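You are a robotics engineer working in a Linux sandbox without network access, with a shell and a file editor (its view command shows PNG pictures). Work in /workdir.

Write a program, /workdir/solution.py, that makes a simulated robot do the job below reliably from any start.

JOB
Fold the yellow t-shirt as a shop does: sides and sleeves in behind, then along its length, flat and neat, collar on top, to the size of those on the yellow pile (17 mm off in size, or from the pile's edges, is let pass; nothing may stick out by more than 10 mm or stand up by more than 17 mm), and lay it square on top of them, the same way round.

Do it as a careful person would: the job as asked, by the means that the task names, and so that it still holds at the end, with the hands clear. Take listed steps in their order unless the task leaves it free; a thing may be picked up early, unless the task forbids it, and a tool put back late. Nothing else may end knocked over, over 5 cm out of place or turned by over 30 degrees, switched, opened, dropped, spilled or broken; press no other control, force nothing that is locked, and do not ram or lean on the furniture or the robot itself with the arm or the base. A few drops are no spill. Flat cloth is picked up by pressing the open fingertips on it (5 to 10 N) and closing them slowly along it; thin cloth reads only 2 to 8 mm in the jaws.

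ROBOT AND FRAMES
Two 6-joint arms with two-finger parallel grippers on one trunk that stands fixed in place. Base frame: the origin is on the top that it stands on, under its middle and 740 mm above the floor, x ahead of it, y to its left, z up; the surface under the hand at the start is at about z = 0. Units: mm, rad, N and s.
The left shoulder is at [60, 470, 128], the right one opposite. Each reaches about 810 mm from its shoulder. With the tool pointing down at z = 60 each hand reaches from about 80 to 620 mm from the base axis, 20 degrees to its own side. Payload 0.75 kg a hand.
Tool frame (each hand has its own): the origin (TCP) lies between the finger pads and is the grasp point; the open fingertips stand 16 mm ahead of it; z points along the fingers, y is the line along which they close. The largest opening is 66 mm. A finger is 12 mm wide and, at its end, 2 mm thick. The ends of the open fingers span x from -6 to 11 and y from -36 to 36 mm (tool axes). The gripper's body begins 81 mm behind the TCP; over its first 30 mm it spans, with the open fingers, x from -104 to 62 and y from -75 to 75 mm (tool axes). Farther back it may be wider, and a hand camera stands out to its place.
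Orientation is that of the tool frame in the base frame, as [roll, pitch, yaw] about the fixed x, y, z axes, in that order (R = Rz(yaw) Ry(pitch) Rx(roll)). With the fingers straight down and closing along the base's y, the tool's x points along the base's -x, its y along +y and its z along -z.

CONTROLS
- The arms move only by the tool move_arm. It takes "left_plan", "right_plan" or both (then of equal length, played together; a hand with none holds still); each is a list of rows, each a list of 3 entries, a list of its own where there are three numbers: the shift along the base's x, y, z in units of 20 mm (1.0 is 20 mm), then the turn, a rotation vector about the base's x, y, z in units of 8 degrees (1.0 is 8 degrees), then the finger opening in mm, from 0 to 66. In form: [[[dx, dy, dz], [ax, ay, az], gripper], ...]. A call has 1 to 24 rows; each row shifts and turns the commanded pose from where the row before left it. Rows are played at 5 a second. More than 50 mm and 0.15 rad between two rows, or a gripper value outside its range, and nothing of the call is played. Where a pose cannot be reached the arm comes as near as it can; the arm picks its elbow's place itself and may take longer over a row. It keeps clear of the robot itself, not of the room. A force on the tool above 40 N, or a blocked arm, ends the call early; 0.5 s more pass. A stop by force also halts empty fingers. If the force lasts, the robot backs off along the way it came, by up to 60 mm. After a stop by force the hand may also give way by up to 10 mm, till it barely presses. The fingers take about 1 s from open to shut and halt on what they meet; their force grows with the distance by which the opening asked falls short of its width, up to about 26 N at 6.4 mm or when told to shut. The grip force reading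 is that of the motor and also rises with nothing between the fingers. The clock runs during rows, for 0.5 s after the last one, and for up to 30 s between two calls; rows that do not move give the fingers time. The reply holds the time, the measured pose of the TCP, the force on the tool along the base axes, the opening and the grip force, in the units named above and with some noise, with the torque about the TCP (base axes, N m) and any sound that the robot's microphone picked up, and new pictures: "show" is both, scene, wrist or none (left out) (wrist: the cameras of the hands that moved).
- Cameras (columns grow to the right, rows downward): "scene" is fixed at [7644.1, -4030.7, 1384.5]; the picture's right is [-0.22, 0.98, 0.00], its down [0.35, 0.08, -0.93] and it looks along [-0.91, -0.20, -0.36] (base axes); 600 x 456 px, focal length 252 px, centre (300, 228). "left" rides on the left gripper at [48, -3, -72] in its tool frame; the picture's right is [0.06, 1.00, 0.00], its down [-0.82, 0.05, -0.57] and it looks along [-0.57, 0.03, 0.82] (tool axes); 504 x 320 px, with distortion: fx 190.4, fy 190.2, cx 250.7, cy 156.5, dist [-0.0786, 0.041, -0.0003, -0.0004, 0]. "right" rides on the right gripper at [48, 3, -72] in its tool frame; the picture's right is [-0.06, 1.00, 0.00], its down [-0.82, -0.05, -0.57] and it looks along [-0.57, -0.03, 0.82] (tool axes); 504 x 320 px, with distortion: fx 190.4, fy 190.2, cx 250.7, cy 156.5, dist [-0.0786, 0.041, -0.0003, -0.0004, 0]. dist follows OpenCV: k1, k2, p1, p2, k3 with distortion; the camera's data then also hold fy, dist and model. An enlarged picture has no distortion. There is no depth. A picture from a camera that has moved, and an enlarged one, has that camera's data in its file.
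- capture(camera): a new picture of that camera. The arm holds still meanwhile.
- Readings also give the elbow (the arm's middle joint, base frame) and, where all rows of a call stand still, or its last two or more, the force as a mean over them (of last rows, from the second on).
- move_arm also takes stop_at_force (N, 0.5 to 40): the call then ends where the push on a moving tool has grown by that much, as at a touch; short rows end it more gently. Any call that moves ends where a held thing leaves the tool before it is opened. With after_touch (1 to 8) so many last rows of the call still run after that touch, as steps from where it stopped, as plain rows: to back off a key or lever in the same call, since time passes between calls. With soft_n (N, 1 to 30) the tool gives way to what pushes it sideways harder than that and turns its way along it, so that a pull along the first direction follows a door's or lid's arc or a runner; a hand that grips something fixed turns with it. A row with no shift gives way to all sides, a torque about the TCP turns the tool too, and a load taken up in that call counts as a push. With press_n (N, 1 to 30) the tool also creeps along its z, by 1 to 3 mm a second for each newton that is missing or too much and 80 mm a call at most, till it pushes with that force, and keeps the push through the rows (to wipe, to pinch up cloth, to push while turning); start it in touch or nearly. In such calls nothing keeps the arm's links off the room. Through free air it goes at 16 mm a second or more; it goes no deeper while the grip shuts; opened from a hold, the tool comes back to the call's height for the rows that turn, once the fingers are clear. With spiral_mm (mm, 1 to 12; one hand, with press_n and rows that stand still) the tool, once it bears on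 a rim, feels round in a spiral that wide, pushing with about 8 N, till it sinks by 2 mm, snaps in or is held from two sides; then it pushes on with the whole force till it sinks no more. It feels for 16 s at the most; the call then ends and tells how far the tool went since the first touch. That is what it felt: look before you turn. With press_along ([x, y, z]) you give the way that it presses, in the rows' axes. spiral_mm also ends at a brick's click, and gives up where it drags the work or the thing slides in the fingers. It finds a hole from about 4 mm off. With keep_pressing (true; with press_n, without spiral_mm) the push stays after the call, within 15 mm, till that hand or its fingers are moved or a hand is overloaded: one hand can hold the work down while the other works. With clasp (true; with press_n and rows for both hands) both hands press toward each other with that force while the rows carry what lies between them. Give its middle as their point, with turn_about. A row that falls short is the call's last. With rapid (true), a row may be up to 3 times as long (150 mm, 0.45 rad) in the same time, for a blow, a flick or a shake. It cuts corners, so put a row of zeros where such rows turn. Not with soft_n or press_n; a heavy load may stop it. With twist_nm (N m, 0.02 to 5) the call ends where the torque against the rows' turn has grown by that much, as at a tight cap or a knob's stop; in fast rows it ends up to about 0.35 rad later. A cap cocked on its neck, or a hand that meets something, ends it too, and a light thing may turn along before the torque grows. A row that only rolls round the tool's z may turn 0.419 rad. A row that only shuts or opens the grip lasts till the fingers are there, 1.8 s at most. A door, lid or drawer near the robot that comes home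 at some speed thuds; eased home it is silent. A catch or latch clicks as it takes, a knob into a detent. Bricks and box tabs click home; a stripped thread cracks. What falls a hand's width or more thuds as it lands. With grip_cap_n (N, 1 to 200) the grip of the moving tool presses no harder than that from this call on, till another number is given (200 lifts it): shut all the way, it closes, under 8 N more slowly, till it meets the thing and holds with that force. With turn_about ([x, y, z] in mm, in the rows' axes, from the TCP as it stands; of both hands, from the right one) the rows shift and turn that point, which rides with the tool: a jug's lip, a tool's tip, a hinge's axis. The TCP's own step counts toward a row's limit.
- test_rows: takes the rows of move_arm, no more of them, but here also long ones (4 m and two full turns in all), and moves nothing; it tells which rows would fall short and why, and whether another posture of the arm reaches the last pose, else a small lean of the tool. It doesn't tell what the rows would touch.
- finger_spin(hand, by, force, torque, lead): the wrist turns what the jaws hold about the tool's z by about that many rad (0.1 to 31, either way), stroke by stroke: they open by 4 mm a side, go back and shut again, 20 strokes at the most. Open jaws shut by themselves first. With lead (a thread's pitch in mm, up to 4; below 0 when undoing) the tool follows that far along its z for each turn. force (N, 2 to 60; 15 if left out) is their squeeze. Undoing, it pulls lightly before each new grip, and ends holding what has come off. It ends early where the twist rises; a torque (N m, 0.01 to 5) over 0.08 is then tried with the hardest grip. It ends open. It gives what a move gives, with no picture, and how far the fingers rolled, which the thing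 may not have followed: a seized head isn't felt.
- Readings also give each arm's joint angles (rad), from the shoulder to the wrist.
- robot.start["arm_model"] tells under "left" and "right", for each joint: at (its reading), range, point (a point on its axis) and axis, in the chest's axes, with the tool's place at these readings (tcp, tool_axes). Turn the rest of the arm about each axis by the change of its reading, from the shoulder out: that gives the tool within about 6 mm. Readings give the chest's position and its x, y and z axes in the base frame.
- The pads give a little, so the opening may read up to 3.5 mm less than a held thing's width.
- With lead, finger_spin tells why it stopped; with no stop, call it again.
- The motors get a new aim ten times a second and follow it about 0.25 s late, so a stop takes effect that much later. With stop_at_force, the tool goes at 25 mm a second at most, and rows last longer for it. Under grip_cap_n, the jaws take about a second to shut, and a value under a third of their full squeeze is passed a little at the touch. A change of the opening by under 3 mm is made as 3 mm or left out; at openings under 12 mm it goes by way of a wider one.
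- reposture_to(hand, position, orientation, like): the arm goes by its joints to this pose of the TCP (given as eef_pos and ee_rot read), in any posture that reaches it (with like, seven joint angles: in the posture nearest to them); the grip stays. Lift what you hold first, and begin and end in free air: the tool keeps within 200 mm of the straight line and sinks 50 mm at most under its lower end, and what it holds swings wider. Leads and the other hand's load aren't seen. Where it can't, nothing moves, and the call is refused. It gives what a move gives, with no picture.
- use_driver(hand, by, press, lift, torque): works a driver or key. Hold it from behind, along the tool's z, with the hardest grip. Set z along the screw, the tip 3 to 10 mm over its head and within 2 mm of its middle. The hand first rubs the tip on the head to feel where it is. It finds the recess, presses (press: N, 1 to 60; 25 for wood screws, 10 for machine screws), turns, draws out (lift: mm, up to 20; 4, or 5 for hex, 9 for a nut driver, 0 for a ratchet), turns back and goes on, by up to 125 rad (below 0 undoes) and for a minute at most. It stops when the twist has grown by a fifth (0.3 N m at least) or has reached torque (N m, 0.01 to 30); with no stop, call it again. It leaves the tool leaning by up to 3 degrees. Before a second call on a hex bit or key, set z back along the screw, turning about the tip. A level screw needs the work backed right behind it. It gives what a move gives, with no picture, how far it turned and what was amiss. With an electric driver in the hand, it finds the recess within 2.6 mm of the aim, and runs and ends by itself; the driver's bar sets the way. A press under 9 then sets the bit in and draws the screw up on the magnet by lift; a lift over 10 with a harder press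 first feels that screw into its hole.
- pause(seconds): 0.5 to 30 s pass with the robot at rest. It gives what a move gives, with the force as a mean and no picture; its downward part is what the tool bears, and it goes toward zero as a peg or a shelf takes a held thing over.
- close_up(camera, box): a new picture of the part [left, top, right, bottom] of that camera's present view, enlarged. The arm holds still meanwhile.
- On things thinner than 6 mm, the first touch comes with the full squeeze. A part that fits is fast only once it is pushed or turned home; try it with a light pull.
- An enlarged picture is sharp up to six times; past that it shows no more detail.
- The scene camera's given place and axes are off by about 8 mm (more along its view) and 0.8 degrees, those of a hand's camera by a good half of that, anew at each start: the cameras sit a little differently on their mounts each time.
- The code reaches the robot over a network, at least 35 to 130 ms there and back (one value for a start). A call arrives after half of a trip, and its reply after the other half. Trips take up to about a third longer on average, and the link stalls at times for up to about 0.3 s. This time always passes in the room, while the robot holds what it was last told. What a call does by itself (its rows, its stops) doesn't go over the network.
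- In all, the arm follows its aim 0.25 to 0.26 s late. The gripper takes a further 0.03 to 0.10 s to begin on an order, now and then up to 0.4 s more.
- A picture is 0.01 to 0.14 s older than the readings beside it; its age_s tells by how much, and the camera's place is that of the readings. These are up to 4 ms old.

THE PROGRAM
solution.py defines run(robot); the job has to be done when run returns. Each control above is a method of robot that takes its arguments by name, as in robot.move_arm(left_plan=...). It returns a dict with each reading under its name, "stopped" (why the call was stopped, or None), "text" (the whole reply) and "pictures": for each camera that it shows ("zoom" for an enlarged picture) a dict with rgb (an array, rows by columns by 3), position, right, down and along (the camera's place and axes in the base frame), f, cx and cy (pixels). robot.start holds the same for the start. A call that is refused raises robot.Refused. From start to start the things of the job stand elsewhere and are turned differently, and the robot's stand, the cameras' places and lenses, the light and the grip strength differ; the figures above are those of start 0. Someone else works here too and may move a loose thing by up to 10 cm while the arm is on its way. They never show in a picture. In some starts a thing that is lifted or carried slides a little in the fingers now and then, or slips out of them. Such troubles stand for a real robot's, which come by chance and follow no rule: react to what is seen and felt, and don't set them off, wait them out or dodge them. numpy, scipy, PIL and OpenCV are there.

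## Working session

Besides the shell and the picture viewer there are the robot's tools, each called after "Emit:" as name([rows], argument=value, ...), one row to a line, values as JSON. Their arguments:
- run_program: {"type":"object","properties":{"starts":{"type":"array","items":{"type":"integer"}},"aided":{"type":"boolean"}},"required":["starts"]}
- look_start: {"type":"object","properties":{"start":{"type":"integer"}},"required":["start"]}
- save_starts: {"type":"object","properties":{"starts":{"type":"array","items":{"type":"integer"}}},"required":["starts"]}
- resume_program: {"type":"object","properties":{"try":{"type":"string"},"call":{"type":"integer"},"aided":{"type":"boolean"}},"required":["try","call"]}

Start 0 reads:
time_s: 0.0
left_eef_pos: [336.7, 352.5, 275.2]
left_ee_rot: [3.137, -0.009, 3.14]
left_wrist_force: [-0.3, -0.2, 0.4]
left_wrist_torque: [0.0, 0.06, 0.01]
left_width: 66.0
left_grasp_force: 0.0
left_joint angles: [0.401, -0.178, 0.0, 1.611, 0.0, 1.719, 0.4]
left_elbow: [64.9, 468.1, 434.1]
right_eef_pos: [395.6, -469.9, 204.3]
right_ee_rot: [-3.14, -0.009, -3.138]
right_wrist_force: [0.9, -0.1, 0.4]
right_wrist_torque: [0.01, -0.07, 0.0]
right_width: 66.0
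right_grasp_force: 0.1
right_joint angles: [0.002, -0.07, 0.0, 1.731, -0.002, 1.489, -0.003]
right_elbow: [98.9, -470.1, 430.9]
chest position: [0.2, 0.2, 127.8]
chest axes: [[1.0, 0.0, 0.0], [0.0, 1.0, 0.0], [0.0, 0.0, 1.0]]
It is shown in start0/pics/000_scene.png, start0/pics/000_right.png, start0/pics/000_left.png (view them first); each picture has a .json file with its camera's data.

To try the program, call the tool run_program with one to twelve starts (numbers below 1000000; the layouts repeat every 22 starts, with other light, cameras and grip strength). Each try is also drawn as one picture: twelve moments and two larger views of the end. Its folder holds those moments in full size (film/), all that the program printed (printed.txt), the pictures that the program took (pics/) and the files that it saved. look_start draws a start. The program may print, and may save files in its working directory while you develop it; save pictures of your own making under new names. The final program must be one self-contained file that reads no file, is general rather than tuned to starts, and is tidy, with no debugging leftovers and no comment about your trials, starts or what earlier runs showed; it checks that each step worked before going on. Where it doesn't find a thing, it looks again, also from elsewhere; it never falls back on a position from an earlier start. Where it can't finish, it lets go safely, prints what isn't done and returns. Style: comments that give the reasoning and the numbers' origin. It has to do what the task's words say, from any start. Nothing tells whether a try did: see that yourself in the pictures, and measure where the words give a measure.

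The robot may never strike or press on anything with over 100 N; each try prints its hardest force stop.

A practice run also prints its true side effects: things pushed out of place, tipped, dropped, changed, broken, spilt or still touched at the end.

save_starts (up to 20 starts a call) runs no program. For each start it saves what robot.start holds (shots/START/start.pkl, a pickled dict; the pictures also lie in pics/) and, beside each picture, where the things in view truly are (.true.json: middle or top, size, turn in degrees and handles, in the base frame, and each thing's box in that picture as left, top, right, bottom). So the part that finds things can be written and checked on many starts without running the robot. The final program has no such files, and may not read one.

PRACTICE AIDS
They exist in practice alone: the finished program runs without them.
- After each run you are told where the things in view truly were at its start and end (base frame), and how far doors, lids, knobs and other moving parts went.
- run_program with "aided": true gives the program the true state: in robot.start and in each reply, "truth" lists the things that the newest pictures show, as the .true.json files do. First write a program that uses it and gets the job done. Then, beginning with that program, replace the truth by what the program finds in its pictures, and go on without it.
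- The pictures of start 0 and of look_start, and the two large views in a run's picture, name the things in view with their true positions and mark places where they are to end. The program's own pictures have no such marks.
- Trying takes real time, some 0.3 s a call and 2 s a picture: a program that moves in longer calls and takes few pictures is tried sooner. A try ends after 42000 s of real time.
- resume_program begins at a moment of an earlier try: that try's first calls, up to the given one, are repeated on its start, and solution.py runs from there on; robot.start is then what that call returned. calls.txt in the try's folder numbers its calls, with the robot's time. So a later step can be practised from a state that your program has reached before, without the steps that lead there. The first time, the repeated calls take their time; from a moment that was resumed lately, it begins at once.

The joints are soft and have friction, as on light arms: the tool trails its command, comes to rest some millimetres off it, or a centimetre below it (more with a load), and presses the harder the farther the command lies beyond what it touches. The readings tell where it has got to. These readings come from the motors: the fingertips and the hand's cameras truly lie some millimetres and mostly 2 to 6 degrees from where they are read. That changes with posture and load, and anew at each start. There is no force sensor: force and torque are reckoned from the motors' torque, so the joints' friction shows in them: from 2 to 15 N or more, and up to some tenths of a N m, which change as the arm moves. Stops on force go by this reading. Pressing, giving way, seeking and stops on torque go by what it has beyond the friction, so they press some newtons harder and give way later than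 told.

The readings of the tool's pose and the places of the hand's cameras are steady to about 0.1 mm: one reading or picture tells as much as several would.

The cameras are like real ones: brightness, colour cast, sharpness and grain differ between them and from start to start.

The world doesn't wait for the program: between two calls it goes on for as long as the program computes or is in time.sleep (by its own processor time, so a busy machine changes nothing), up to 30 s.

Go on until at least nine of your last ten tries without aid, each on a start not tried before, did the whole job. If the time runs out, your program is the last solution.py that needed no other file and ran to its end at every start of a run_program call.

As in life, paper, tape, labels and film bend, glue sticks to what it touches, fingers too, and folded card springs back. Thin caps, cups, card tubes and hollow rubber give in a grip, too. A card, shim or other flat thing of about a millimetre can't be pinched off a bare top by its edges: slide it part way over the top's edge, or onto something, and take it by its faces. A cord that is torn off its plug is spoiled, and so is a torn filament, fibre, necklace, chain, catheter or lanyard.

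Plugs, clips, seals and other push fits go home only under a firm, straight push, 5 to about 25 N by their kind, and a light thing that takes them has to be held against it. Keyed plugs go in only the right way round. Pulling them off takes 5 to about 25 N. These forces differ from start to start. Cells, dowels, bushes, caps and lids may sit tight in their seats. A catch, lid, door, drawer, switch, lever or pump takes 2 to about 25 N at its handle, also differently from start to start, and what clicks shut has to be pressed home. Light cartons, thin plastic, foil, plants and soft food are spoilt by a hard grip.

```bash
cd /workdir; ls -laR . | head -50; for f in start0/pics/*.json; do echo $f; cat $f; echo; done; nproc; python3 -V; python3 -c "import cv2, scipy, numpy; print(cv2.__version__, scipy.__version__, numpy.__version__)"
```

```text
.:
total 16
drwxr-xr-x  4 agent agent 4096 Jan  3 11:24 .
drwxr-xr-x 22 root  root  4096 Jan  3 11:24 ..
drwxr-xr-x  2 agent agent 4096 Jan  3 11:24 pics
drwxr-xr-x  3 agent agent 4096 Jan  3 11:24 start0

./pics:
total 8
drwxr-xr-x 2 agent agent 4096 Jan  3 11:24 .
drwxr-xr-x 4 agent agent 4096 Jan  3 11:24 ..

./start0:
total 12
drwxr-xr-x 3 agent agent 4096 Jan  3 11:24 .
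drwxr-xr-x 4 agent agent 4096 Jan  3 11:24 ..
drwxr-xr-x 2 agent agent 4096 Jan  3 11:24 pics

./start0/pics:
total 764
drwxr-xr-x 2 agent agent   4096 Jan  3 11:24 .
drwxr-xr-x 3 agent agent   4096 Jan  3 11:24 ..
-rw-r--r-- 1 agent agent    272 Jan  1  1970 000_left.json
-rw-r--r-- 1 agent agent 208323 Jan  1  1970 000_left.png
-rw-r--r-- 1 agent agent    276 Jan  1  1970 000_right.json
-rw-r--r-- 1 agent agent 188613 Jan  1  1970 000_right.png
-rw-r--r-- 1 agent agent    199 Jan  1  1970 000_scene.json
-rw-r--r-- 1 agent agent 356712 Jan  1  1970 000_scene.png
start0/pics/000_left.json
{"position": [288.4, 347.8, 346.5], "right": [-0.0584, 0.9983, 0.0041], "down": [0.8218, 0.0457, 0.568], "along": [0.5668, 0.0365, -0.823], "f": 190.4, "cx": 250.7, "cy": 156.5, "fy": 190.2, "dist": [-0.0786, 0.041, -0.0003, -0.0004, 0], "model": "radial", "age_s": 0.046}
start0/pics/000_right.json
{"position": [349.7, -466.5, 276.9], "right": [0.056, 0.9984, -0.0041], "down": [0.8221, -0.0438, 0.5676], "along": [0.5666, -0.0351, -0.8233], "f": 190.4, "cx": 250.7, "cy": 156.5, "fy": 190.2, "dist": [-0.0786, 0.041, -0.0003, -0.0004, 0], "model": "radial", "age_s": 0.052}
start0/pics/000_scene.json
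{"position": [7644.1, -4030.7, 1384.5], "right": [-0.2183, 0.9759, 0.0], "down": [0.3508, 0.0785, -0.9331], "along": [-0.9106, -0.2038, -0.3595], "f": 252.2, "cx": 300.0, "cy": 228.0, "age_s": 0.023}
2
Python 3.13.15
4.12.0 1.16.1 2.3.5
```

View /workdir/start0/pics/000_scene.png

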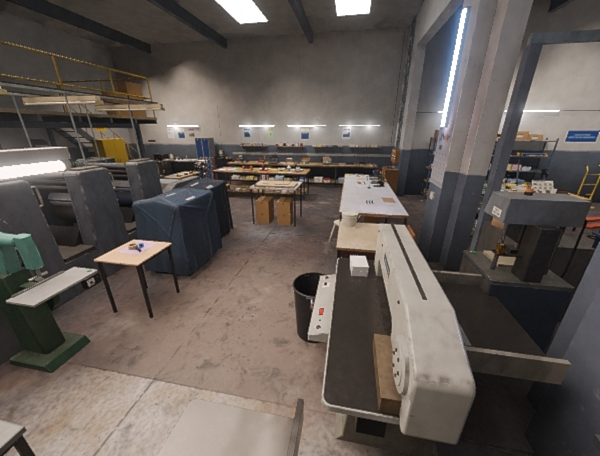

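View /workdir/start0/pics/000_right.png

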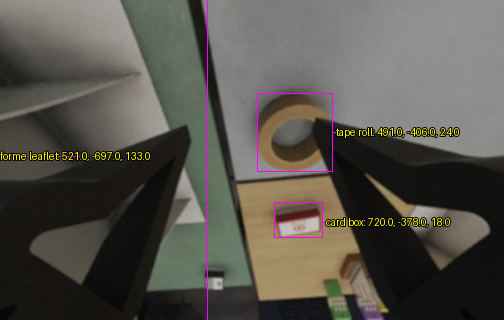

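View /workdir/start0/pics/000_left.png

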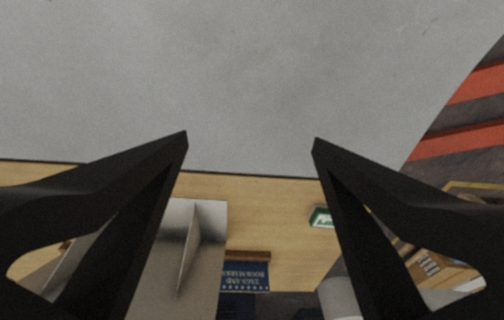

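Emit:
look_start(start=0)

```text
time_s: 0.0
left_eef_pos: [336.7, 352.5, 275.2]
left_ee_rot: [3.137, -0.009, 3.14]
left_wrist_force: [-0.3, -0.2, 0.4]
left_wrist_torque: [0.0, 0.06, 0.01]
left_width: 66.0
left_grasp_force: 0.0
left_joint angles: [0.401, -0.178, 0.0, 1.611, 0.0, 1.719, 0.4]
left_elbow: [64.9, 468.1, 434.1]
right_eef_pos: [395.6, -469.9, 204.3]
right_ee_rot: [-3.14, -0.009, -3.138]
right_wrist_force: [0.9, -0.1, 0.4]
right_wrist_torque: [0.01, -0.07, 0.0]
right_width: 66.0
right_grasp_force: 0.1
right_joint angles: [0.002, -0.07, 0.0, 1.731, -0.002, 1.489, -0.003]
right_elbow: [98.9, -470.1, 430.9]
chest position: [0.2, 0.2, 127.8]
chest axes: [[1.0, 0.0, 0.0], [0.0, 1.0, 0.0], [0.0, 0.0, 1.0]]
pictures: runs/001_start0/pics/000_scene.png, runs/001_start0/pics/000_right.png, runs/001_start0/pics/000_left.png
```

Emit:
save_starts(starts=[0,1,2,3,4,5,6,7,8,9,10,11,12,13,14,15,16,17,18,19])

```text
shots/0: start.pkl, pics/000_scene.true.json, pics/000_right.true.json, pics/000_left.true.json
shots/1: start.pkl, pics/000_scene.true.json, pics/000_right.true.json, pics/000_left.true.json
shots/2: start.pkl, pics/000_scene.true.json, pics/000_right.true.json, pics/000_left.true.json
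shots/3: start.pkl, pics/000_scene.true.json, pics/000_right.true.json, pics/000_left.true.json
shots/4: start.pkl, pics/000_scene.true.json, pics/000_right.true.json, pics/000_left.true.json
shots/5: start.pkl, pics/000_scene.true.json, pics/000_right.true.json, pics/000_left.true.json
shots/6: start.pkl, pics/000_scene.true.json, pics/000_right.true.json, pics/000_left.true.json
shots/7: start.pkl, pics/000_scene.true.json, pics/000_right.true.json, pics/000_left.true.json
shots/8: start.pkl, pics/000_scene.true.json, pics/000_right.true.json, pics/000_left.true.json
shots/9: start.pkl, pics/000_scene.true.json, pics/000_right.true.json, pics/000_left.true.json
shots/10: start.pkl, pics/000_scene.true.json, pics/000_right.true.json, pics/000_left.true.json
shots/11: start.pkl, pics/000_scene.true.json, pics/000_right.true.json, pics/000_left.true.json
shots/12: start.pkl, pics/000_scene.true.json, pics/000_right.true.json, pics/000_left.true.json
shots/13: start.pkl, pics/000_scene.true.json, pics/000_right.true.json, pics/000_left.true.json
shots/14: start.pkl, pics/000_scene.true.json, pics/000_right.true.json, pics/000_left.true.json
shots/15: start.pkl, pics/000_scene.true.json, pics/000_right.true.json, pics/000_left.true.json
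shots/16: start.pkl, pics/000_scene.true.json, pics/000_right.true.json, pics/000_left.true.json
shots/17: start.pkl, pics/000_scene.true.json, pics/000_right.true.json, pics/000_left.true.json
shots/18: start.pkl, pics/000_scene.true.json, pics/000_right.true.json, pics/000_left.true.json
shots/19: start.pkl, pics/000_scene.true.json, pics/000_right.true.json, pics/000_left.true.json
```

```bash
cd /workdir; for f in shots/0/pics/*.true.json; do echo $f; cat $f; echo; done; python3 -c "
import pickle,pprint
d=pickle.load(open('shots/0/start.pkl','rb'))
for k,v in d.items():
    if k=='pictures':
        for c,p in v.items(): print(c,{a:(b.shape if hasattr(b,'shape') else b) for a,b in p.items()})
    else: print(k, v)
"; ls -R runs
```

```text
shots/0/pics/000_left.true.json
{"time_s": 0.0, "things": [{"name": "tape roll", "centre": [491.0, -406.0, 24.0], "size": [110.0, 110.0, 48.0], "yaw": -88.0, "tilt": 0, "foot_top_z": [0.0, 48.0]}, {"name": "forme leaflet", "centre": [521.0, -697.0, 133.0], "size": [420.0, 193.0, 265.0], "yaw": 2.0, "tilt": 0, "foot_top_z": [0.0, 265.0]}, {"name": "card box", "centre": [720.0, -378.0, 18.0], "size": [94.0, 58.0, 36.0], "yaw": 100.0, "tilt": 0, "foot_top_z": [0.0, 36.0]}]}
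shots/0/pics/000_right.true.json
{"time_s": 0.0, "things": [{"name": "tape roll", "centre": [491.0, -406.0, 24.0], "size": [110.0, 110.0, 48.0], "yaw": -88.0, "tilt": 0, "foot_top_z": [0.0, 48.0], "box": [257, 93, 332, 171]}, {"name": "forme leaflet", "centre": [521.0, -697.0, 133.0], "size": [420.0, 193.0, 265.0], "yaw": 2.0, "tilt": 0, "foot_top_z": [0.0, 265.0], "box": [-49, -33, 207, 346]}, {"name": "card box", "centre": [720.0, -378.0, 18.0], "size": [94.0, 58.0, 36.0], "yaw": 100.0, "tilt": 0, "foot_top_z": [0.0, 36.0], "box": [274, 202, 322, 237]}]}
shots/0/pics/000_scene.true.json
{"time_s": 0.0, "things": [{"name": "tape roll", "centre": [491.0, -406.0, 24.0], "size": [110.0, 110.0, 48.0], "yaw": -88.0, "tilt": 0, "foot_top_z": [0.0, 48.0]}, {"name": "forme leaflet", "centre": [521.0, -697.0, 133.0], "size": [420.0, 193.0, 265.0], "yaw": 2.0, "tilt": 0, "foot_top_z": [0.0, 265.0]}, {"name": "card box", "centre": [720.0, -378.0, 18.0], "size": [94.0, 58.0, 36.0], "yaw": 100.0, "tilt": 0, "foot_top_z": [0.0, 36.0]}]}
stopped None
text time_s: 0.0
left_eef_pos: [336.7, 352.5, 275.2]
left_ee_rot: [3.137, -0.009, 3.14]
left_wrist_force: [-0.3, -0.2, 0.4]
left_wrist_torque: [0.0, 0.06, 0.01]
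left_width: 66.0
left_grasp_force: 0.0
left_joint angles: [0.401, -0.178, 0.0, 1.611, 0.0, 1.719, 0.4]
left_elbow: [64.9, 468.1, 434.1]
right_eef_pos: [395.6, -469.9, 204.3]
right_ee_rot: [-3.14, -0.009, -3.138]
right_wrist_force: [0.9, -0.1, 0.4]
right_wrist_torque: [0.01, -0.07, 0.0]
right_width: 66.0
right_grasp_force: 0.1
right_joint angles: [0.002, -0.07, 0.0, 1.731, -0.002, 1.489, -0.003]
right_elbow: [98.9, -470.1, 430.9]
chest position: [0.2, 0.2, 127.8]
chest axes: [[1.0, 0.0, 0.0], [0.0, 1.0, 0.0], [0.0, 0.0, 1.0]]
time_s 0.0
left_eef_pos [336.7, 352.5, 275.2]
left_ee_rot [3.137, -0.009, 3.14]
left_wrist_force [-0.3, -0.2, 0.4]
left_wrist_torque [0.0, 0.06, 0.01]
left_width 66.0
left_grasp_force 0.0
left_joint angles [0.401, -0.178, 0.0, 1.611, 0.0, 1.719, 0.4]
left_elbow [64.9, 468.1, 434.1]
right_eef_pos [395.6, -469.9, 204.3]
right_ee_rot [-3.14, -0.009, -3.138]
right_wrist_force [0.9, -0.1, 0.4]
right_wrist_torque [0.01, -0.07, 0.0]
right_width 66.0
right_grasp_force 0.1
right_joint angles [0.002, -0.07, 0.0, 1.731, -0.002, 1.489, -0.003]
right_elbow [98.9, -470.1, 430.9]
chest position [0.2, 0.2, 127.8]
chest axes [[1.0, 0.0, 0.0], [0.0, 1.0, 0.0], [0.0, 0.0, 1.0]]
scene {'position': (3,), 'right': (3,), 'down': (3,), 'along': (3,), 'f': 252.2, 'cx': 300.0, 'cy': 228.0, 'age_s': 0.023, 'rgb': (456, 600, 3)}
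right {'position': (3,), 'right': (3,), 'down': (3,), 'along': (3,), 'f': 190.4, 'cx': 250.7, 'cy': 156.5, 'fy': 190.2, 'dist': (5,), 'model': 'radial', 'age_s': 0.052, 'rgb': (320, 504, 3)}
left {'position': (3,), 'right': (3,), 'down': (3,), 'along': (3,), 'f': 190.4, 'cx': 250.7, 'cy': 156.5, 'fy': 190.2, 'dist': (5,), 'model': 'radial', 'age_s': 0.046, 'rgb': (320, 504, 3)}
arm_model {'left': {'at': [0.4023, -0.17785, 0.0, 1.61129, -0.0007, 1.71897, 0.4002], 'range': [[-3.05433, 3.05433], [-1.81514, 1.22173], [0.0, 0.0], [0.03491, 3.10669], [-3.05433, 3.05433], [-1.8326, 2.19911], [-3.05433, 3.05433]], 'point': [[60.0, 470.0, -48.0], [60.0, 470.0, 0.0], [60.0, 470.0, 0.0], [65.1, 467.8, 305.8], [247.4, 390.3, 333.2], [338.5, 351.5, 346.9], [337.5, 352.0, 242.2]], 'axis': [[0.0, 0.0, -1.0], [0.3915, 0.9202, 0.0], [0.0, 0.0, 0.0], [0.3915, 0.9202, 0.0], [-0.9115, 0.3878, -0.137], [0.3914, 0.9202, 0.0006], [0.0096, -0.0048, 0.9999]], 'slides': [False, False, False, False, False, False, False], 'tcp': [336.7, 352.5, 147.2], 'tool_axes': [[-1.0, 0.001, 0.0088], [0.0011, 1.0, 0.0048], [-0.0088, 0.0048, -1.0]]}, 'right': {'at': [0.00175, -0.06912, 0.0, 1.73102, -0.00244, 1.48946, -0.00297], 'range': [[-3.05433, 3.05433], [-1.81514, 1.22173], [0.0, 0.0], [0.03491, 3.10669], [-3.05433, 3.05433], [-1.8326, 2.19911], [-3.05433, 3.05433]], 'point': [[60.0, -470.0, -48.0], [60.0, -470.0, 0.0], [60.0, -470.0, 0.0], [98.7, -469.9, 303.4], [297.8, -469.6, 285.2], [397.4, -469.4, 276.1], [396.4, -469.7, 171.4]], 'axis': [[0.0, 0.0, 1.0], [-0.0017, 1.0, 0.0], [0.0, 0.0, 0.0], [-0.0017, 1.0, 0.0], [0.9959, 0.0017, -0.091], [-0.002, 1.0, -0.0025], [-0.0097, -0.0025, -1.0]], 'slides': [False, False, False, False, False, False, False], 'tcp': [395.6, -469.9, 76.4], 'tool_axes': [[-1.0, -0.004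, 0.0089], [-0.0041, 1.0, -0.0025], [-0.0089, -0.0025, -1.0]]}}
runs:
001_start0

runs/001_start0:
pics

runs/001_start0/pics:
000_left.json
000_left.png
000_right.json
000_right.png
000_scene.json
000_scene.png
```

```bash
cd /workdir; python3 -c "
import pickle,json,glob
for s in range(20):
    d=pickle.load(open(f'shots/{s}/start.pkl','rb'))
    print(s,d['left_eef_pos'],d['right_eef_pos'],d['pictures']['scene']['position'], d['chest position'])
    seen=set()
    for f in sorted(glob.glob(f'shots/{s}/pics/*.true.json')):
        t=json.load(open(f))
        t=t if isinstance(t,list) else t.get('things',t)
        for x in t:
            n=x.get('name')
            if n not in seen:
                seen.add(n); print('    ',f[-14:-10],{k:v for k,v in x.items()})
"
python3 -c "
from PIL import Image
import numpy as np
W=Image.new('RGB',(504*4,320*5*2))
for s in range(20):
    for j,c in enumerate(['left','right']):
        im=Image.open(f'/workdir/shots/{s}/pics/000_{c}.png').rotate(180)
        i=s*2+j
        W.paste(im,((i%4)*504,(i//4)*320))
W.crop((0,0,2016,1600)).save('/tmp/a.png');W.crop((0,1600,2016,3200)).save('/tmp/b.png')
"
```

```text
0 [336.7, 352.5, 275.2] [395.6, -469.9, 204.3] [ 7644.1 -4030.7  1384.5] [0.2, 0.2, 127.8]
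     left {'name': 'tape roll', 'centre': [491.0, -406.0, 24.0], 'size': [110.0, 110.0, 48.0], 'yaw': -88.0, 'tilt': 0, 'foot_top_z': [0.0, 48.0]}
     left {'name': 'forme leaflet', 'centre': [521.0, -697.0, 133.0], 'size': [420.0, 193.0, 265.0], 'yaw': 2.0, 'tilt': 0, 'foot_top_z': [0.0, 265.0]}
     left {'name': 'card box', 'centre': [720.0, -378.0, 18.0], 'size': [94.0, 58.0, 36.0], 'yaw': 100.0, 'tilt': 0, 'foot_top_z': [0.0, 36.0]}
1 [313.5, 436.2, 344.7] [395.6, -470.5, 204.0] [3600.8 1209.9 1311.8] [-0.1, -0.0, 128.0]
     left {'name': 'yellow t-shirt', 'centre': [175.0, 46.0, 24.0], 'corners': [[231.0, 155.0, 27.0], [128.0, 166.0, 12.0], [114.0, -41.0, 11.0], [235.0, -55.0, 2.0]], 'top_z': 68.0, 'own_corners': [[181.0, 76.0, 1.0], [161.0, 61.0, 1.0], [177.0, -8.0, 1.0], [108.0, 93.0, 7.0]], 'lies_open': 0.23, 'neck': [231.0, 22.0, 10.0], 'box': [-49, -33, 66, -5]}
     left {'name': 'tape roll', 'centre': [490.0, -533.0, 24.0], 'size': [110.0, 110.0, 48.0], 'yaw': -94.0, 'tilt': 0, 'foot_top_z': [0.0, 48.0]}
     left {'name': 'card box', 'centre': [721.0, -528.0, 18.0], 'size': [94.0, 58.0, 36.0], 'yaw': 94.0, 'tilt': 0, 'foot_top_z': [0.0, 36.0]}
     left {'name': 'forme leaflet', 'centre': [491.0, -825.0, 133.0], 'size': [420.0, 193.0, 265.0], 'yaw': -4.0, 'tilt': 0, 'foot_top_z': [0.0, 265.0]}
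2 [309.6, 481.4, 359.7] [395.6, -469.4, 204.5] [3918.5 2214.6 1603.2] [0.1, 0.1, 128.1]
     left {'name': 'tape roll', 'centre': [543.0, -297.0, 24.0], 'size': [110.0, 110.0, 48.0], 'yaw': -76.0, 'tilt': 0, 'foot_top_z': [0.0, 48.0]}
     left {'name': 'forme leaflet', 'centre': [634.0, -574.0, 133.0], 'size': [420.0, 193.0, 265.0], 'yaw': 14.0, 'tilt': 0, 'foot_top_z': [0.0, 265.0]}
     left {'name': 'folded yellow t-shirt', 'centre': [255.0, -171.0, 52.0], 'size': [189.0, 229.0, 21.0], 'yaw': -82.0, 'tilt': 0, 'foot_top_z': [42.0, 62.0]}
     left {'name': 'wood type e block', 'centre': [489.0, -815.0, 12.0], 'size': [25.0, 42.0, 23.0], 'yaw': 14.0, 'tilt': 0, 'foot_top_z': [0.0, 23.0]}
     left {'name': 'flower ornament', 'centre': [425.0, -831.0, 12.0], 'size': [21.0, 42.0, 23.0], 'yaw': 14.0, 'tilt': 0, 'foot_top_z': [0.0, 23.0]}
     left {'name': 'wood type f block', 'centre': [361.0, -848.0, 12.0], 'size': [24.0, 42.0, 23.0], 'yaw': 14.0, 'tilt': 0, 'foot_top_z': [0.0, 23.0]}
3 [343.8, 469.3, 342.0] [395.7, -469.3, 204.6] [3518.1 2219.4 1534.7] [0.0, 0.0, 127.7]
     left {'name': 'yellow t-shirt', 'centre': [75.0, 173.0, 24.0], 'corners': [[91.0, 294.0, 27.0], [-9.0, 271.0, 12.0], [46.0, 71.0, 11.0], [165.0, 98.0, 1.0]], 'top_z': 68.0, 'own_corners': [[70.0, 203.0, 1.0], [56.0, 182.0, 1.0], [95.0, 123.0, 1.0], [-5.0, 195.0, 7.0]], 'lies_open': 0.23, 'neck': [136.0, 169.0, 10.0]}
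     left {'name': 'tape roll', 'centre': [561.0, -355.0, 24.0], 'size': [110.0, 110.0, 48.0], 'yaw': -83.0, 'tilt': 0, 'foot_top_z': [0.0, 48.0]}
     left {'name': 'forme leaflet', 'centre': [617.0, -641.0, 133.0], 'size': [420.0, 193.0, 265.0], 'yaw': 7.0, 'tilt': 0, 'foot_top_z': [0.0, 265.0]}
     left {'name': 'folded yellow t-shirt', 'centre': [175.0, -168.0, 52.0], 'size': [189.0, 229.0, 21.0], 'yaw': -98.0, 'tilt': 0, 'foot_top_z': [42.0, 62.0]}
     left {'name': 'wood type e block', 'centre': [443.0, -862.0, 12.0], 'size': [25.0, 42.0, 23.0], 'yaw': 7.0, 'tilt': 0, 'foot_top_z': [0.0, 23.0]}
     left {'name': 'flower ornament', 'centre': [378.0, -871.0, 12.0], 'size': [21.0, 42.0, 23.0], 'yaw': 7.0, 'tilt': 0, 'foot_top_z': [0.0, 23.0]}
4 [273.9, 424.1, 350.8] [395.3, -469.7, 203.7] [3979.8 2139.7 1391.8] [-0.1, 0.0, 128.1]
     left {'name': 'yellow t-shirt', 'centre': [45.0, 149.0, 24.0], 'corners': [[-12.0, 256.0, 27.0], [-81.0, 180.0, 12.0], [81.0, 48.0, 11.0], [162.0, 139.0, 2.0]], 'top_z': 68.0, 'own_corners': [[23.0, 170.0, 1.0], [25.0, 145.0, 1.0], [90.0, 119.0, 1.0], [-32.0, 120.0, 7.0]], 'lies_open': 0.23, 'neck': [97.0, 181.0, 10.0]}
     left {'name': 'tape roll', 'centre': [534.0, -348.0, 24.0], 'size': [110.0, 110.0, 48.0], 'yaw': -77.0, 'tilt': 0, 'foot_top_z': [0.0, 48.0]}
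     left {'name': 'forme leaflet', 'centre': [617.0, -627.0, 133.0], 'size': [420.0, 193.0, 265.0], 'yaw': 13.0, 'tilt': 0, 'foot_top_z': [0.0, 265.0]}
     left {'name': 'folded yellow t-shirt', 'centre': [222.0, -191.0, 52.0], 'size': [189.0, 229.0, 21.0], 'yaw': -67.0, 'tilt': 0, 'foot_top_z': [42.0, 62.0]}
     left {'name': 'wood type e block', 'centre': [466.0, -864.0, 12.0], 'size': [25.0, 42.0, 23.0], 'yaw': 13.0, 'tilt': 0, 'foot_top_z': [0.0, 23.0]}
     left {'name': 'card box', 'centre': [754.0, -278.0, 18.0], 'size': [94.0, 58.0, 36.0], 'yaw': 111.0, 'tilt': 0, 'foot_top_z': [0.0, 36.0], 'box': [2, 205, 41, 230]}
5 [423.3, 426.4, 260.3] [395.3, -470.4, 203.9] [-100.6    6.   632.4] [0.1, -0.0, 128.0]
     left {'name': 'yellow t-shirt', 'centre': [175.0, 26.0, 24.0], 'corners': [[175.0, 147.0, 27.0], [78.0, 112.0, 12.0], [158.0, -80.0, 11.0], [273.0, -38.0, 2.0]], 'top_z': 68.0, 'own_corners': [[165.0, 55.0, 1.0], [155.0, 32.0, 1.0], [201.0, -22.0, 1.0], [93.0, 37.0, 7.0]], 'lies_open': 0.23, 'neck': [235.0, 29.0, 10.0]}
     left {'name': 'tape roll', 'centre': [458.0, -570.0, 24.0], 'size': [110.0, 110.0, 48.0], 'yaw': -94.0, 'tilt': 0, 'foot_top_z': [0.0, 48.0]}
     left {'name': 'card box', 'centre': [688.0, -566.0, 18.0], 'size': [94.0, 58.0, 36.0], 'yaw': 94.0, 'tilt': 0, 'foot_top_z': [0.0, 36.0]}
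     left {'name': 'folded yellow t-shirt', 'centre': [197.0, -212.0, 52.0], 'size': [189.0, 229.0, 21.0], 'yaw': -124.0, 'tilt': 0, 'foot_top_z': [42.0, 62.0]}
     left {'name': 'forme leaflet', 'centre': [457.0, -862.0, 133.0], 'size': [420.0, 193.0, 265.0], 'yaw': -4.0, 'tilt': 0, 'foot_top_z': [0.0, 265.0]}
6 [385.2, 427.4, 260.7] [395.6, -470.3, 204.4] [3417.1  803.5  907. ] [-0.2, 0.0, 128.1]
     left {'name': 'yellow t-shirt', 'centre': [170.0, 146.0, 24.0], 'corners': [[211.0, 261.0, 27.0], [108.0, 259.0, 12.0], [120.0, 52.0, 11.0], [242.0, 54.0, 1.0]], 'top_z': 68.0, 'own_corners': [[171.0, 177.0, 1.0], [154.0, 159.0, 1.0], [179.0, 92.0, 1.0], [97.0, 184.0, 7.0]], 'lies_open': 0.23, 'neck': [228.0, 130.0, 10.0]}
     left {'name': 'tape roll', 'centre': [328.0, -565.0, 24.0], 'size': [110.0, 110.0, 48.0], 'yaw': -104.0, 'tilt': 0, 'foot_top_z': [0.0, 48.0]}
     left {'name': 'card box', 'centre': [556.0, -602.0, 18.0], 'size': [94.0, 58.0, 36.0], 'yaw': 84.0, 'tilt': 0, 'foot_top_z': [0.0, 36.0]}
     left {'name': 'forme leaflet', 'centre': [277.0, -853.0, 133.0], 'size': [420.0, 193.0, 265.0], 'yaw': -14.0, 'tilt': 0, 'foot_top_z': [0.0, 265.0]}
7 [374.0, 468.6, 274.1] [395.1, -469.5, 204.3] [5221.3  738.  1227.1] [-0.0, 0.0, 128.0]
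     left {'name': 'yellow t-shirt', 'centre': [133.0, 127.0, 24.0], 'corners': [[201.0, 228.0, 27.0], [101.0, 252.0, 12.0], [61.0, 48.0, 11.0], [180.0, 20.0, 1.0]], 'top_z': 68.0, 'own_corners': [[142.0, 156.0, 1.0], [120.0, 143.0, 1.0], [128.0, 73.0, 1.0], [71.0, 182.0, 7.0]], 'lies_open': 0.23, 'neck': [185.0, 97.0, 10.0]}
     left {'name': 'tape roll', 'centre': [468.0, -520.0, 24.0], 'size': [110.0, 110.0, 48.0], 'yaw': -97.0, 'tilt': 0, 'foot_top_z': [0.0, 48.0]}
     left {'name': 'card box', 'centre': [699.0, -528.0, 18.0], 'size': [94.0, 58.0, 36.0], 'yaw': 91.0, 'tilt': 0, 'foot_top_z': [0.0, 36.0]}
     left {'name': 'forme leaflet', 'centre': [452.0, -811.0, 133.0], 'size': [420.0, 193.0, 265.0], 'yaw': -7.0, 'tilt': 0, 'foot_top_z': [0.0, 265.0]}
     left {'name': 'folded yellow t-shirt', 'centre': [230.0, -160.0, 10.0], 'size': [189.0, 229.0, 21.0], 'yaw': -101.0, 'tilt': 0, 'foot_top_z': [-2.0, 22.0]}
8 [328.0, 470.2, 284.3] [395.5, -470.5, 203.7] [ 7270.8 -5765.7   834.4] [-0.0, -0.0, 127.8]
     left {'name': 'tape roll', 'centre': [467.0, -464.0, 24.0], 'size': [110.0, 110.0, 48.0], 'yaw': -94.0, 'tilt': 0, 'foot_top_z': [0.0, 48.0]}
     left {'name': 'forme leaflet', 'centre': [465.0, -756.0, 133.0], 'size': [420.0, 193.0, 265.0], 'yaw': -4.0, 'tilt': 0, 'foot_top_z': [0.0, 265.0]}
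     left {'name': 'folded yellow t-shirt', 'centre': [239.0, -199.0, 52.0], 'size': [189.0, 229.0, 21.0], 'yaw': -126.0, 'tilt': 0, 'foot_top_z': [42.0, 62.0]}
     left {'name': 'card box', 'centre': [698.0, -461.0, 18.0], 'size': [94.0, 58.0, 36.0], 'yaw': 94.0, 'tilt': 0, 'foot_top_z': [0.0, 36.0]}
9 [305.7, 420.6, 261.4] [395.4, -470.1, 204.0] [3632.8 1818.5 1030.2] [0.1, 0.1, 128.2]
     left {'name': 'yellow t-shirt', 'centre': [161.0, 97.0, 24.0], 'corners': [[107.0, 206.0, 27.0], [37.0, 130.0, 12.0], [194.0, -5.0, 11.0], [278.0, 84.0, 1.0]], 'top_z': 68.0, 'own_corners': [[140.0, 119.0, 1.0], [141.0, 93.0, 1.0], [206.0, 66.0, 1.0], [83.0, 70.0, 7.0]], 'lies_open': 0.23, 'neck': [214.0, 127.0, 10.0], 'box': [-49, -33, 72, 28]}
     left {'name': 'tape roll', 'centre': [545.0, -455.0, 24.0], 'size': [110.0, 110.0, 48.0], 'yaw': -84.0, 'tilt': 0, 'foot_top_z': [0.0, 48.0]}
     left {'name': 'forme leaflet', 'centre': [595.0, -743.0, 133.0], 'size': [420.0, 193.0, 265.0], 'yaw': 6.0, 'tilt': 0, 'foot_top_z': [0.0, 265.0]}
     left {'name': 'card box', 'centre': [772.0, -411.0, 18.0], 'size': [94.0, 58.0, 36.0], 'yaw': 104.0, 'tilt': 0, 'foot_top_z': [0.0, 36.0]}
10 [269.8, 363.8, 291.7] [395.5, -470.1, 203.5] [ 9052.3 -3619.7  1160.7] [0.1, -0.0, 128.1]
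     left {'name': 'yellow t-shirt', 'centre': [124.0, 121.0, 24.0], 'corners': [[125.0, 243.0, 27.0], [28.0, 208.0, 12.0], [107.0, 16.0, 11.0], [222.0, 57.0, 1.0]], 'top_z': 68.0, 'own_corners': [[115.0, 150.0, 1.0], [104.0, 128.0, 1.0], [150.0, 73.0, 1.0], [42.0, 133.0, 7.0]], 'lies_open': 0.23, 'neck': [184.0, 124.0, 10.0], 'box': [-11, -25, 84, 19]}
     left {'name': 'tape roll', 'centre': [567.0, -378.0, 24.0], 'size': [110.0, 110.0, 48.0], 'yaw': -77.0, 'tilt': 0, 'foot_top_z': [0.0, 48.0]}
     left {'name': 'forme leaflet', 'centre': [654.0, -656.0, 133.0], 'size': [420.0, 193.0, 265.0], 'yaw': 13.0, 'tilt': 0, 'foot_top_z': [0.0, 265.0]}
11 [276.2, 373.4, 319.7] [395.9, -469.3, 204.0] [ 8142.3 -4629.2  1022.1] [0.0, 0.1, 128.2]
     left {'name': 'yellow t-shirt', 'centre': [139.0, 141.0, 24.0], 'corners': [[117.0, 261.0, 27.0], [28.0, 208.0, 12.0], [142.0, 34.0, 11.0], [247.0, 96.0, 1.0]], 'top_z': 68.0, 'own_corners': [[124.0, 168.0, 1.0], [118.0, 143.0, 1.0], [173.0, 99.0, 1.0], [56.0, 137.0, 7.0]], 'lies_open': 0.23, 'neck': [197.0, 156.0, 10.0], 'box': [20, -19, 129, 30]}
     left {'name': 'tape roll', 'centre': [547.0, -458.0, 24.0], 'size': [110.0, 110.0, 48.0], 'yaw': -84.0, 'tilt': 0, 'foot_top_z': [0.0, 48.0]}
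     left {'name': 'forme leaflet', 'centre': [596.0, -746.0, 133.0], 'size': [420.0, 193.0, 265.0], 'yaw': 6.0, 'tilt': 0, 'foot_top_z': [0.0, 265.0]}
     left {'name': 'card box', 'centre': [774.0, -415.0, 18.0], 'size': [94.0, 58.0, 36.0], 'yaw': 104.0, 'tilt': 0, 'foot_top_z': [0.0, 36.0], 'box': [-27, 227, 0, 238]}
12 [268.7, 396.6, 321.6] [395.3, -469.8, 203.9] [-91.4  25.9 643.9] [-0.1, 0.2, 128.1]
     left {'name': 'yellow t-shirt', 'centre': [128.0, 125.0, 24.0], 'corners': [[204.0, 221.0, 27.0], [106.0, 253.0, 12.0], [50.0, 53.0, 11.0], [166.0, 14.0, 2.0]], 'top_z': 68.0, 'own_corners': [[139.0, 154.0, 1.0], [117.0, 143.0, 1.0], [119.0, 72.0, 1.0], [71.0, 185.0, 7.0]], 'lies_open': 0.23, 'neck': [178.0, 91.0, 10.0], 'box': [4, -22, 163, 36]}
     left {'name': 'tape roll', 'centre': [355.0, -552.0, 24.0], 'size': [110.0, 110.0, 48.0], 'yaw': -101.0, 'tilt': 0, 'foot_top_z': [0.0, 48.0]}
     left {'name': 'card box', 'centre': [584.0, -576.0, 18.0], 'size': [94.0, 58.0, 36.0], 'yaw': 87.0, 'tilt': 0, 'foot_top_z': [0.0, 36.0]}
     left {'name': 'forme leaflet', 'centre': [319.0, -842.0, 133.0], 'size': [420.0, 193.0, 265.0], 'yaw': -11.0, 'tilt': 0, 'foot_top_z': [0.0, 265.0]}
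     left {'name': 'folded yellow t-shirt', 'centre': [84.0, -222.0, 52.0], 'size': [189.0, 229.0, 21.0], 'yaw': -82.0, 'tilt': 0, 'foot_top_z': [42.0, 62.0]}
13 [264.3, 371.8, 332.2] [395.6, -470.1, 204.8] [-96.5   5.5 635.3] [-0.0, -0.0, 127.9]
     left {'name': 'yellow t-shirt', 'centre': [195.0, 89.0, 24.0], 'corners': [[156.0, 204.0, 27.0], [76.0, 139.0, 12.0], [214.0, -17.0, 11.0], [309.0, 60.0, 1.0]], 'top_z': 68.0, 'own_corners': [[177.0, 113.0, 1.0], [174.0, 88.0, 1.0], [235.0, 52.0, 1.0], [114.0, 73.0, 7.0]], 'lies_open': 0.24, 'neck': [251.0, 112.0, 10.0], 'box': [0, -23, 147, 73]}
     left {'name': 'tape roll', 'centre': [531.0, -497.0, 24.0], 'size': [110.0, 110.0, 48.0], 'yaw': -90.0, 'tilt': 0, 'foot_top_z': [0.0, 48.0]}
     left {'name': 'folded yellow t-shirt', 'centre': [229.0, -265.0, 52.0], 'size': [189.0, 229.0, 21.0], 'yaw': -118.0, 'tilt': 0, 'foot_top_z': [42.0, 62.0]}
     left {'name': 'forme leaflet', 'centre': [552.0, -788.0, 133.0], 'size': [420.0, 193.0, 265.0], 'yaw': 0.0, 'tilt': 0, 'foot_top_z': [0.0, 265.0]}
     left {'name': 'card box', 'centre': [761.0, -476.0, 18.0], 'size': [94.0, 58.0, 36.0], 'yaw': 98.0, 'tilt': 0, 'foot_top_z': [0.0, 36.0]}
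14 [298.8, 442.9, 270.8] [395.2, -470.7, 203.9] [ 8237.5 -4508.4   795.4] [0.1, 0.1, 128.1]
     left {'name': 'yellow t-shirt', 'centre': [168.0, 168.0, 24.0], 'corners': [[117.0, 279.0, 27.0], [44.0, 206.0, 12.0], [197.0, 65.0, 11.0], [284.0, 152.0, 1.0]], 'top_z': 68.0, 'own_corners': [[147.0, 191.0, 1.0], [147.0, 166.0, 1.0], [211.0, 136.0, 1.0], [89.0, 144.0, 7.0]], 'lies_open': 0.23, 'neck': [221.0, 197.0, 10.0], 'box': [-49, -33, 83, 39]}
     left {'name': 'tape roll', 'centre': [580.0, -421.0, 24.0], 'size': [110.0, 110.0, 48.0], 'yaw': -84.0, 'tilt': 0, 'foot_top_z': [0.0, 48.0]}
     left {'name': 'forme leaflet', 'centre': [633.0, -708.0, 133.0], 'size': [420.0, 193.0, 265.0], 'yaw': 6.0, 'tilt': 0, 'foot_top_z': [0.0, 265.0]}
15 [319.9, 481.2, 275.2] [395.9, -470.3, 204.1] [-114.4   44.3  635.3] [-0.2, -0.1, 128.0]
     left {'name': 'yellow t-shirt', 'centre': [9.0, 161.0, 24.0], 'corners': [[42.0, 279.0, 27.0], [-61.0, 269.0, 12.0], [-34.0, 63.0, 11.0], [88.0, 74.0, 1.0]], 'top_z': 68.0, 'own_corners': [[8.0, 192.0, 1.0], [-8.0, 172.0, 1.0], [22.0, 108.0, 1.0], [-66.0, 193.0, 7.0]], 'lies_open': 0.24, 'neck': [69.0, 149.0, 10.0]}
     left {'name': 'tape roll', 'centre': [381.0, -480.0, 24.0], 'size': [110.0, 110.0, 48.0], 'yaw': -94.0, 'tilt': 0, 'foot_top_z': [0.0, 48.0]}
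     left {'name': 'card box', 'centre': [611.0, -476.0, 18.0], 'size': [94.0, 58.0, 36.0], 'yaw': 94.0, 'tilt': 0, 'foot_top_z': [0.0, 36.0]}
     left {'name': 'forme leaflet', 'centre': [380.0, -772.0, 133.0], 'size': [420.0, 193.0, 265.0], 'yaw': -4.0, 'tilt': 0, 'foot_top_z': [0.0, 265.0]}
16 [356.5, 417.5, 268.0] [395.1, -470.3, 203.6] [-114.3   41.   633.6] [0.0, -0.0, 128.0]
     left {'name': 'yellow t-shirt', 'centre': [72.0, 226.0, 24.0], 'corners': [[88.0, 347.0, 27.0], [-12.0, 324.0, 12.0], [42.0, 124.0, 11.0], [162.0, 151.0, 1.0]], 'top_z': 68.0, 'own_corners': [[67.0, 257.0, 1.0], [53.0, 235.0, 1.0], [92.0, 176.0, 1.0], [-7.0, 248.0, 7.0]], 'lies_open': 0.23, 'neck': [132.0, 222.0, 10.0]}
     left {'name': 'tape roll', 'centre': [495.0, -413.0, 24.0], 'size': [110.0, 110.0, 48.0], 'yaw': -87.0, 'tilt': 0, 'foot_top_z': [0.0, 48.0]}
     left {'name': 'forme leaflet', 'centre': [528.0, -703.0, 133.0], 'size': [420.0, 193.0, 265.0], 'yaw': 3.0, 'tilt': 0, 'foot_top_z': [0.0, 265.0]}
     left {'name': 'card box', 'centre': [724.0, -383.0, 18.0], 'size': [94.0, 58.0, 36.0], 'yaw': 101.0, 'tilt': 0, 'foot_top_z': [0.0, 36.0]}
     left {'name': 'folded yellow t-shirt', 'centre': [253.0, -103.0, 52.0], 'size': [189.0, 229.0, 21.0], 'yaw': -103.0, 'tilt': 0, 'foot_top_z': [42.0, 62.0]}
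17 [395.9, 469.3, 255.4] [316.2, -468.0, 260.7] [-8178.5  3924.4  1073.8] [-0.1, 0.1, 128.2]
18 [290.0, 302.7, 355.4] [395.4, -469.7, 204.2] [3212.1 1761.6 1508. ] [-0.0, 0.0, 128.1]
     left {'name': 'yellow t-shirt', 'centre': [174.0, 44.0, 24.0], 'corners': [[156.0, 165.0, 27.0], [66.0, 115.0, 12.0], [174.0, -63.0, 11.0], [281.0, -4.0, 1.0]], 'top_z': 68.0, 'own_corners': [[161.0, 72.0, 1.0], [154.0, 48.0, 1.0], [207.0, 1.0, 1.0], [92.0, 43.0, 7.0]], 'lies_open': 0.23, 'neck': [234.0, 57.0, 10.0], 'box': [23, -19, 152, 46]}
     left {'name': 'tape roll', 'centre': [502.0, -528.0, 24.0], 'size': [110.0, 110.0, 48.0], 'yaw': -90.0, 'tilt': 0, 'foot_top_z': [0.0, 48.0]}
     left {'name': 'folded yellow t-shirt', 'centre': [251.0, -228.0, 52.0], 'size': [189.0, 229.0, 21.0], 'yaw': -61.0, 'tilt': 0, 'foot_top_z': [42.0, 62.0], 'box': [-38, 11, 8, 76]}
     left {'name': 'card box', 'centre': [732.0, -507.0, 18.0], 'size': [94.0, 58.0, 36.0], 'yaw': 98.0, 'tilt': 0, 'foot_top_z': [0.0, 36.0]}
     left {'name': 'forme leaflet', 'centre': [523.0, -819.0, 133.0], 'size': [420.0, 193.0, 265.0], 'yaw': 0.0, 'tilt': 0, 'foot_top_z': [0.0, 265.0]}
19 [300.2, 292.0, 291.8] [290.3, 1.6, 228.6] [4480.4  538.2 1560.4] [0.1, -0.0, 128.0]
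     left {'name': 'yellow t-shirt', 'centre': [195.0, 70.0, 24.0], 'corners': [[252.0, 178.0, 27.0], [150.0, 190.0, 12.0], [132.0, -17.0, 11.0], [253.0, -32.0, 2.0]], 'top_z': 68.0, 'own_corners': [[201.0, 100.0, 1.0], [181.0, 84.0, 1.0], [196.0, 15.0, 1.0], [128.0, 117.0, 7.0]], 'lies_open': 0.23, 'neck': [251.0, 45.0, 10.0], 'box': [23, -19, 195, 43]}
     left {'name': 'folded yellow t-shirt', 'centre': [123.0, -232.0, 52.0], 'size': [189.0, 229.0, 21.0], 'yaw': -87.0, 'tilt': 0, 'foot_top_z': [42.0, 62.0]}
```

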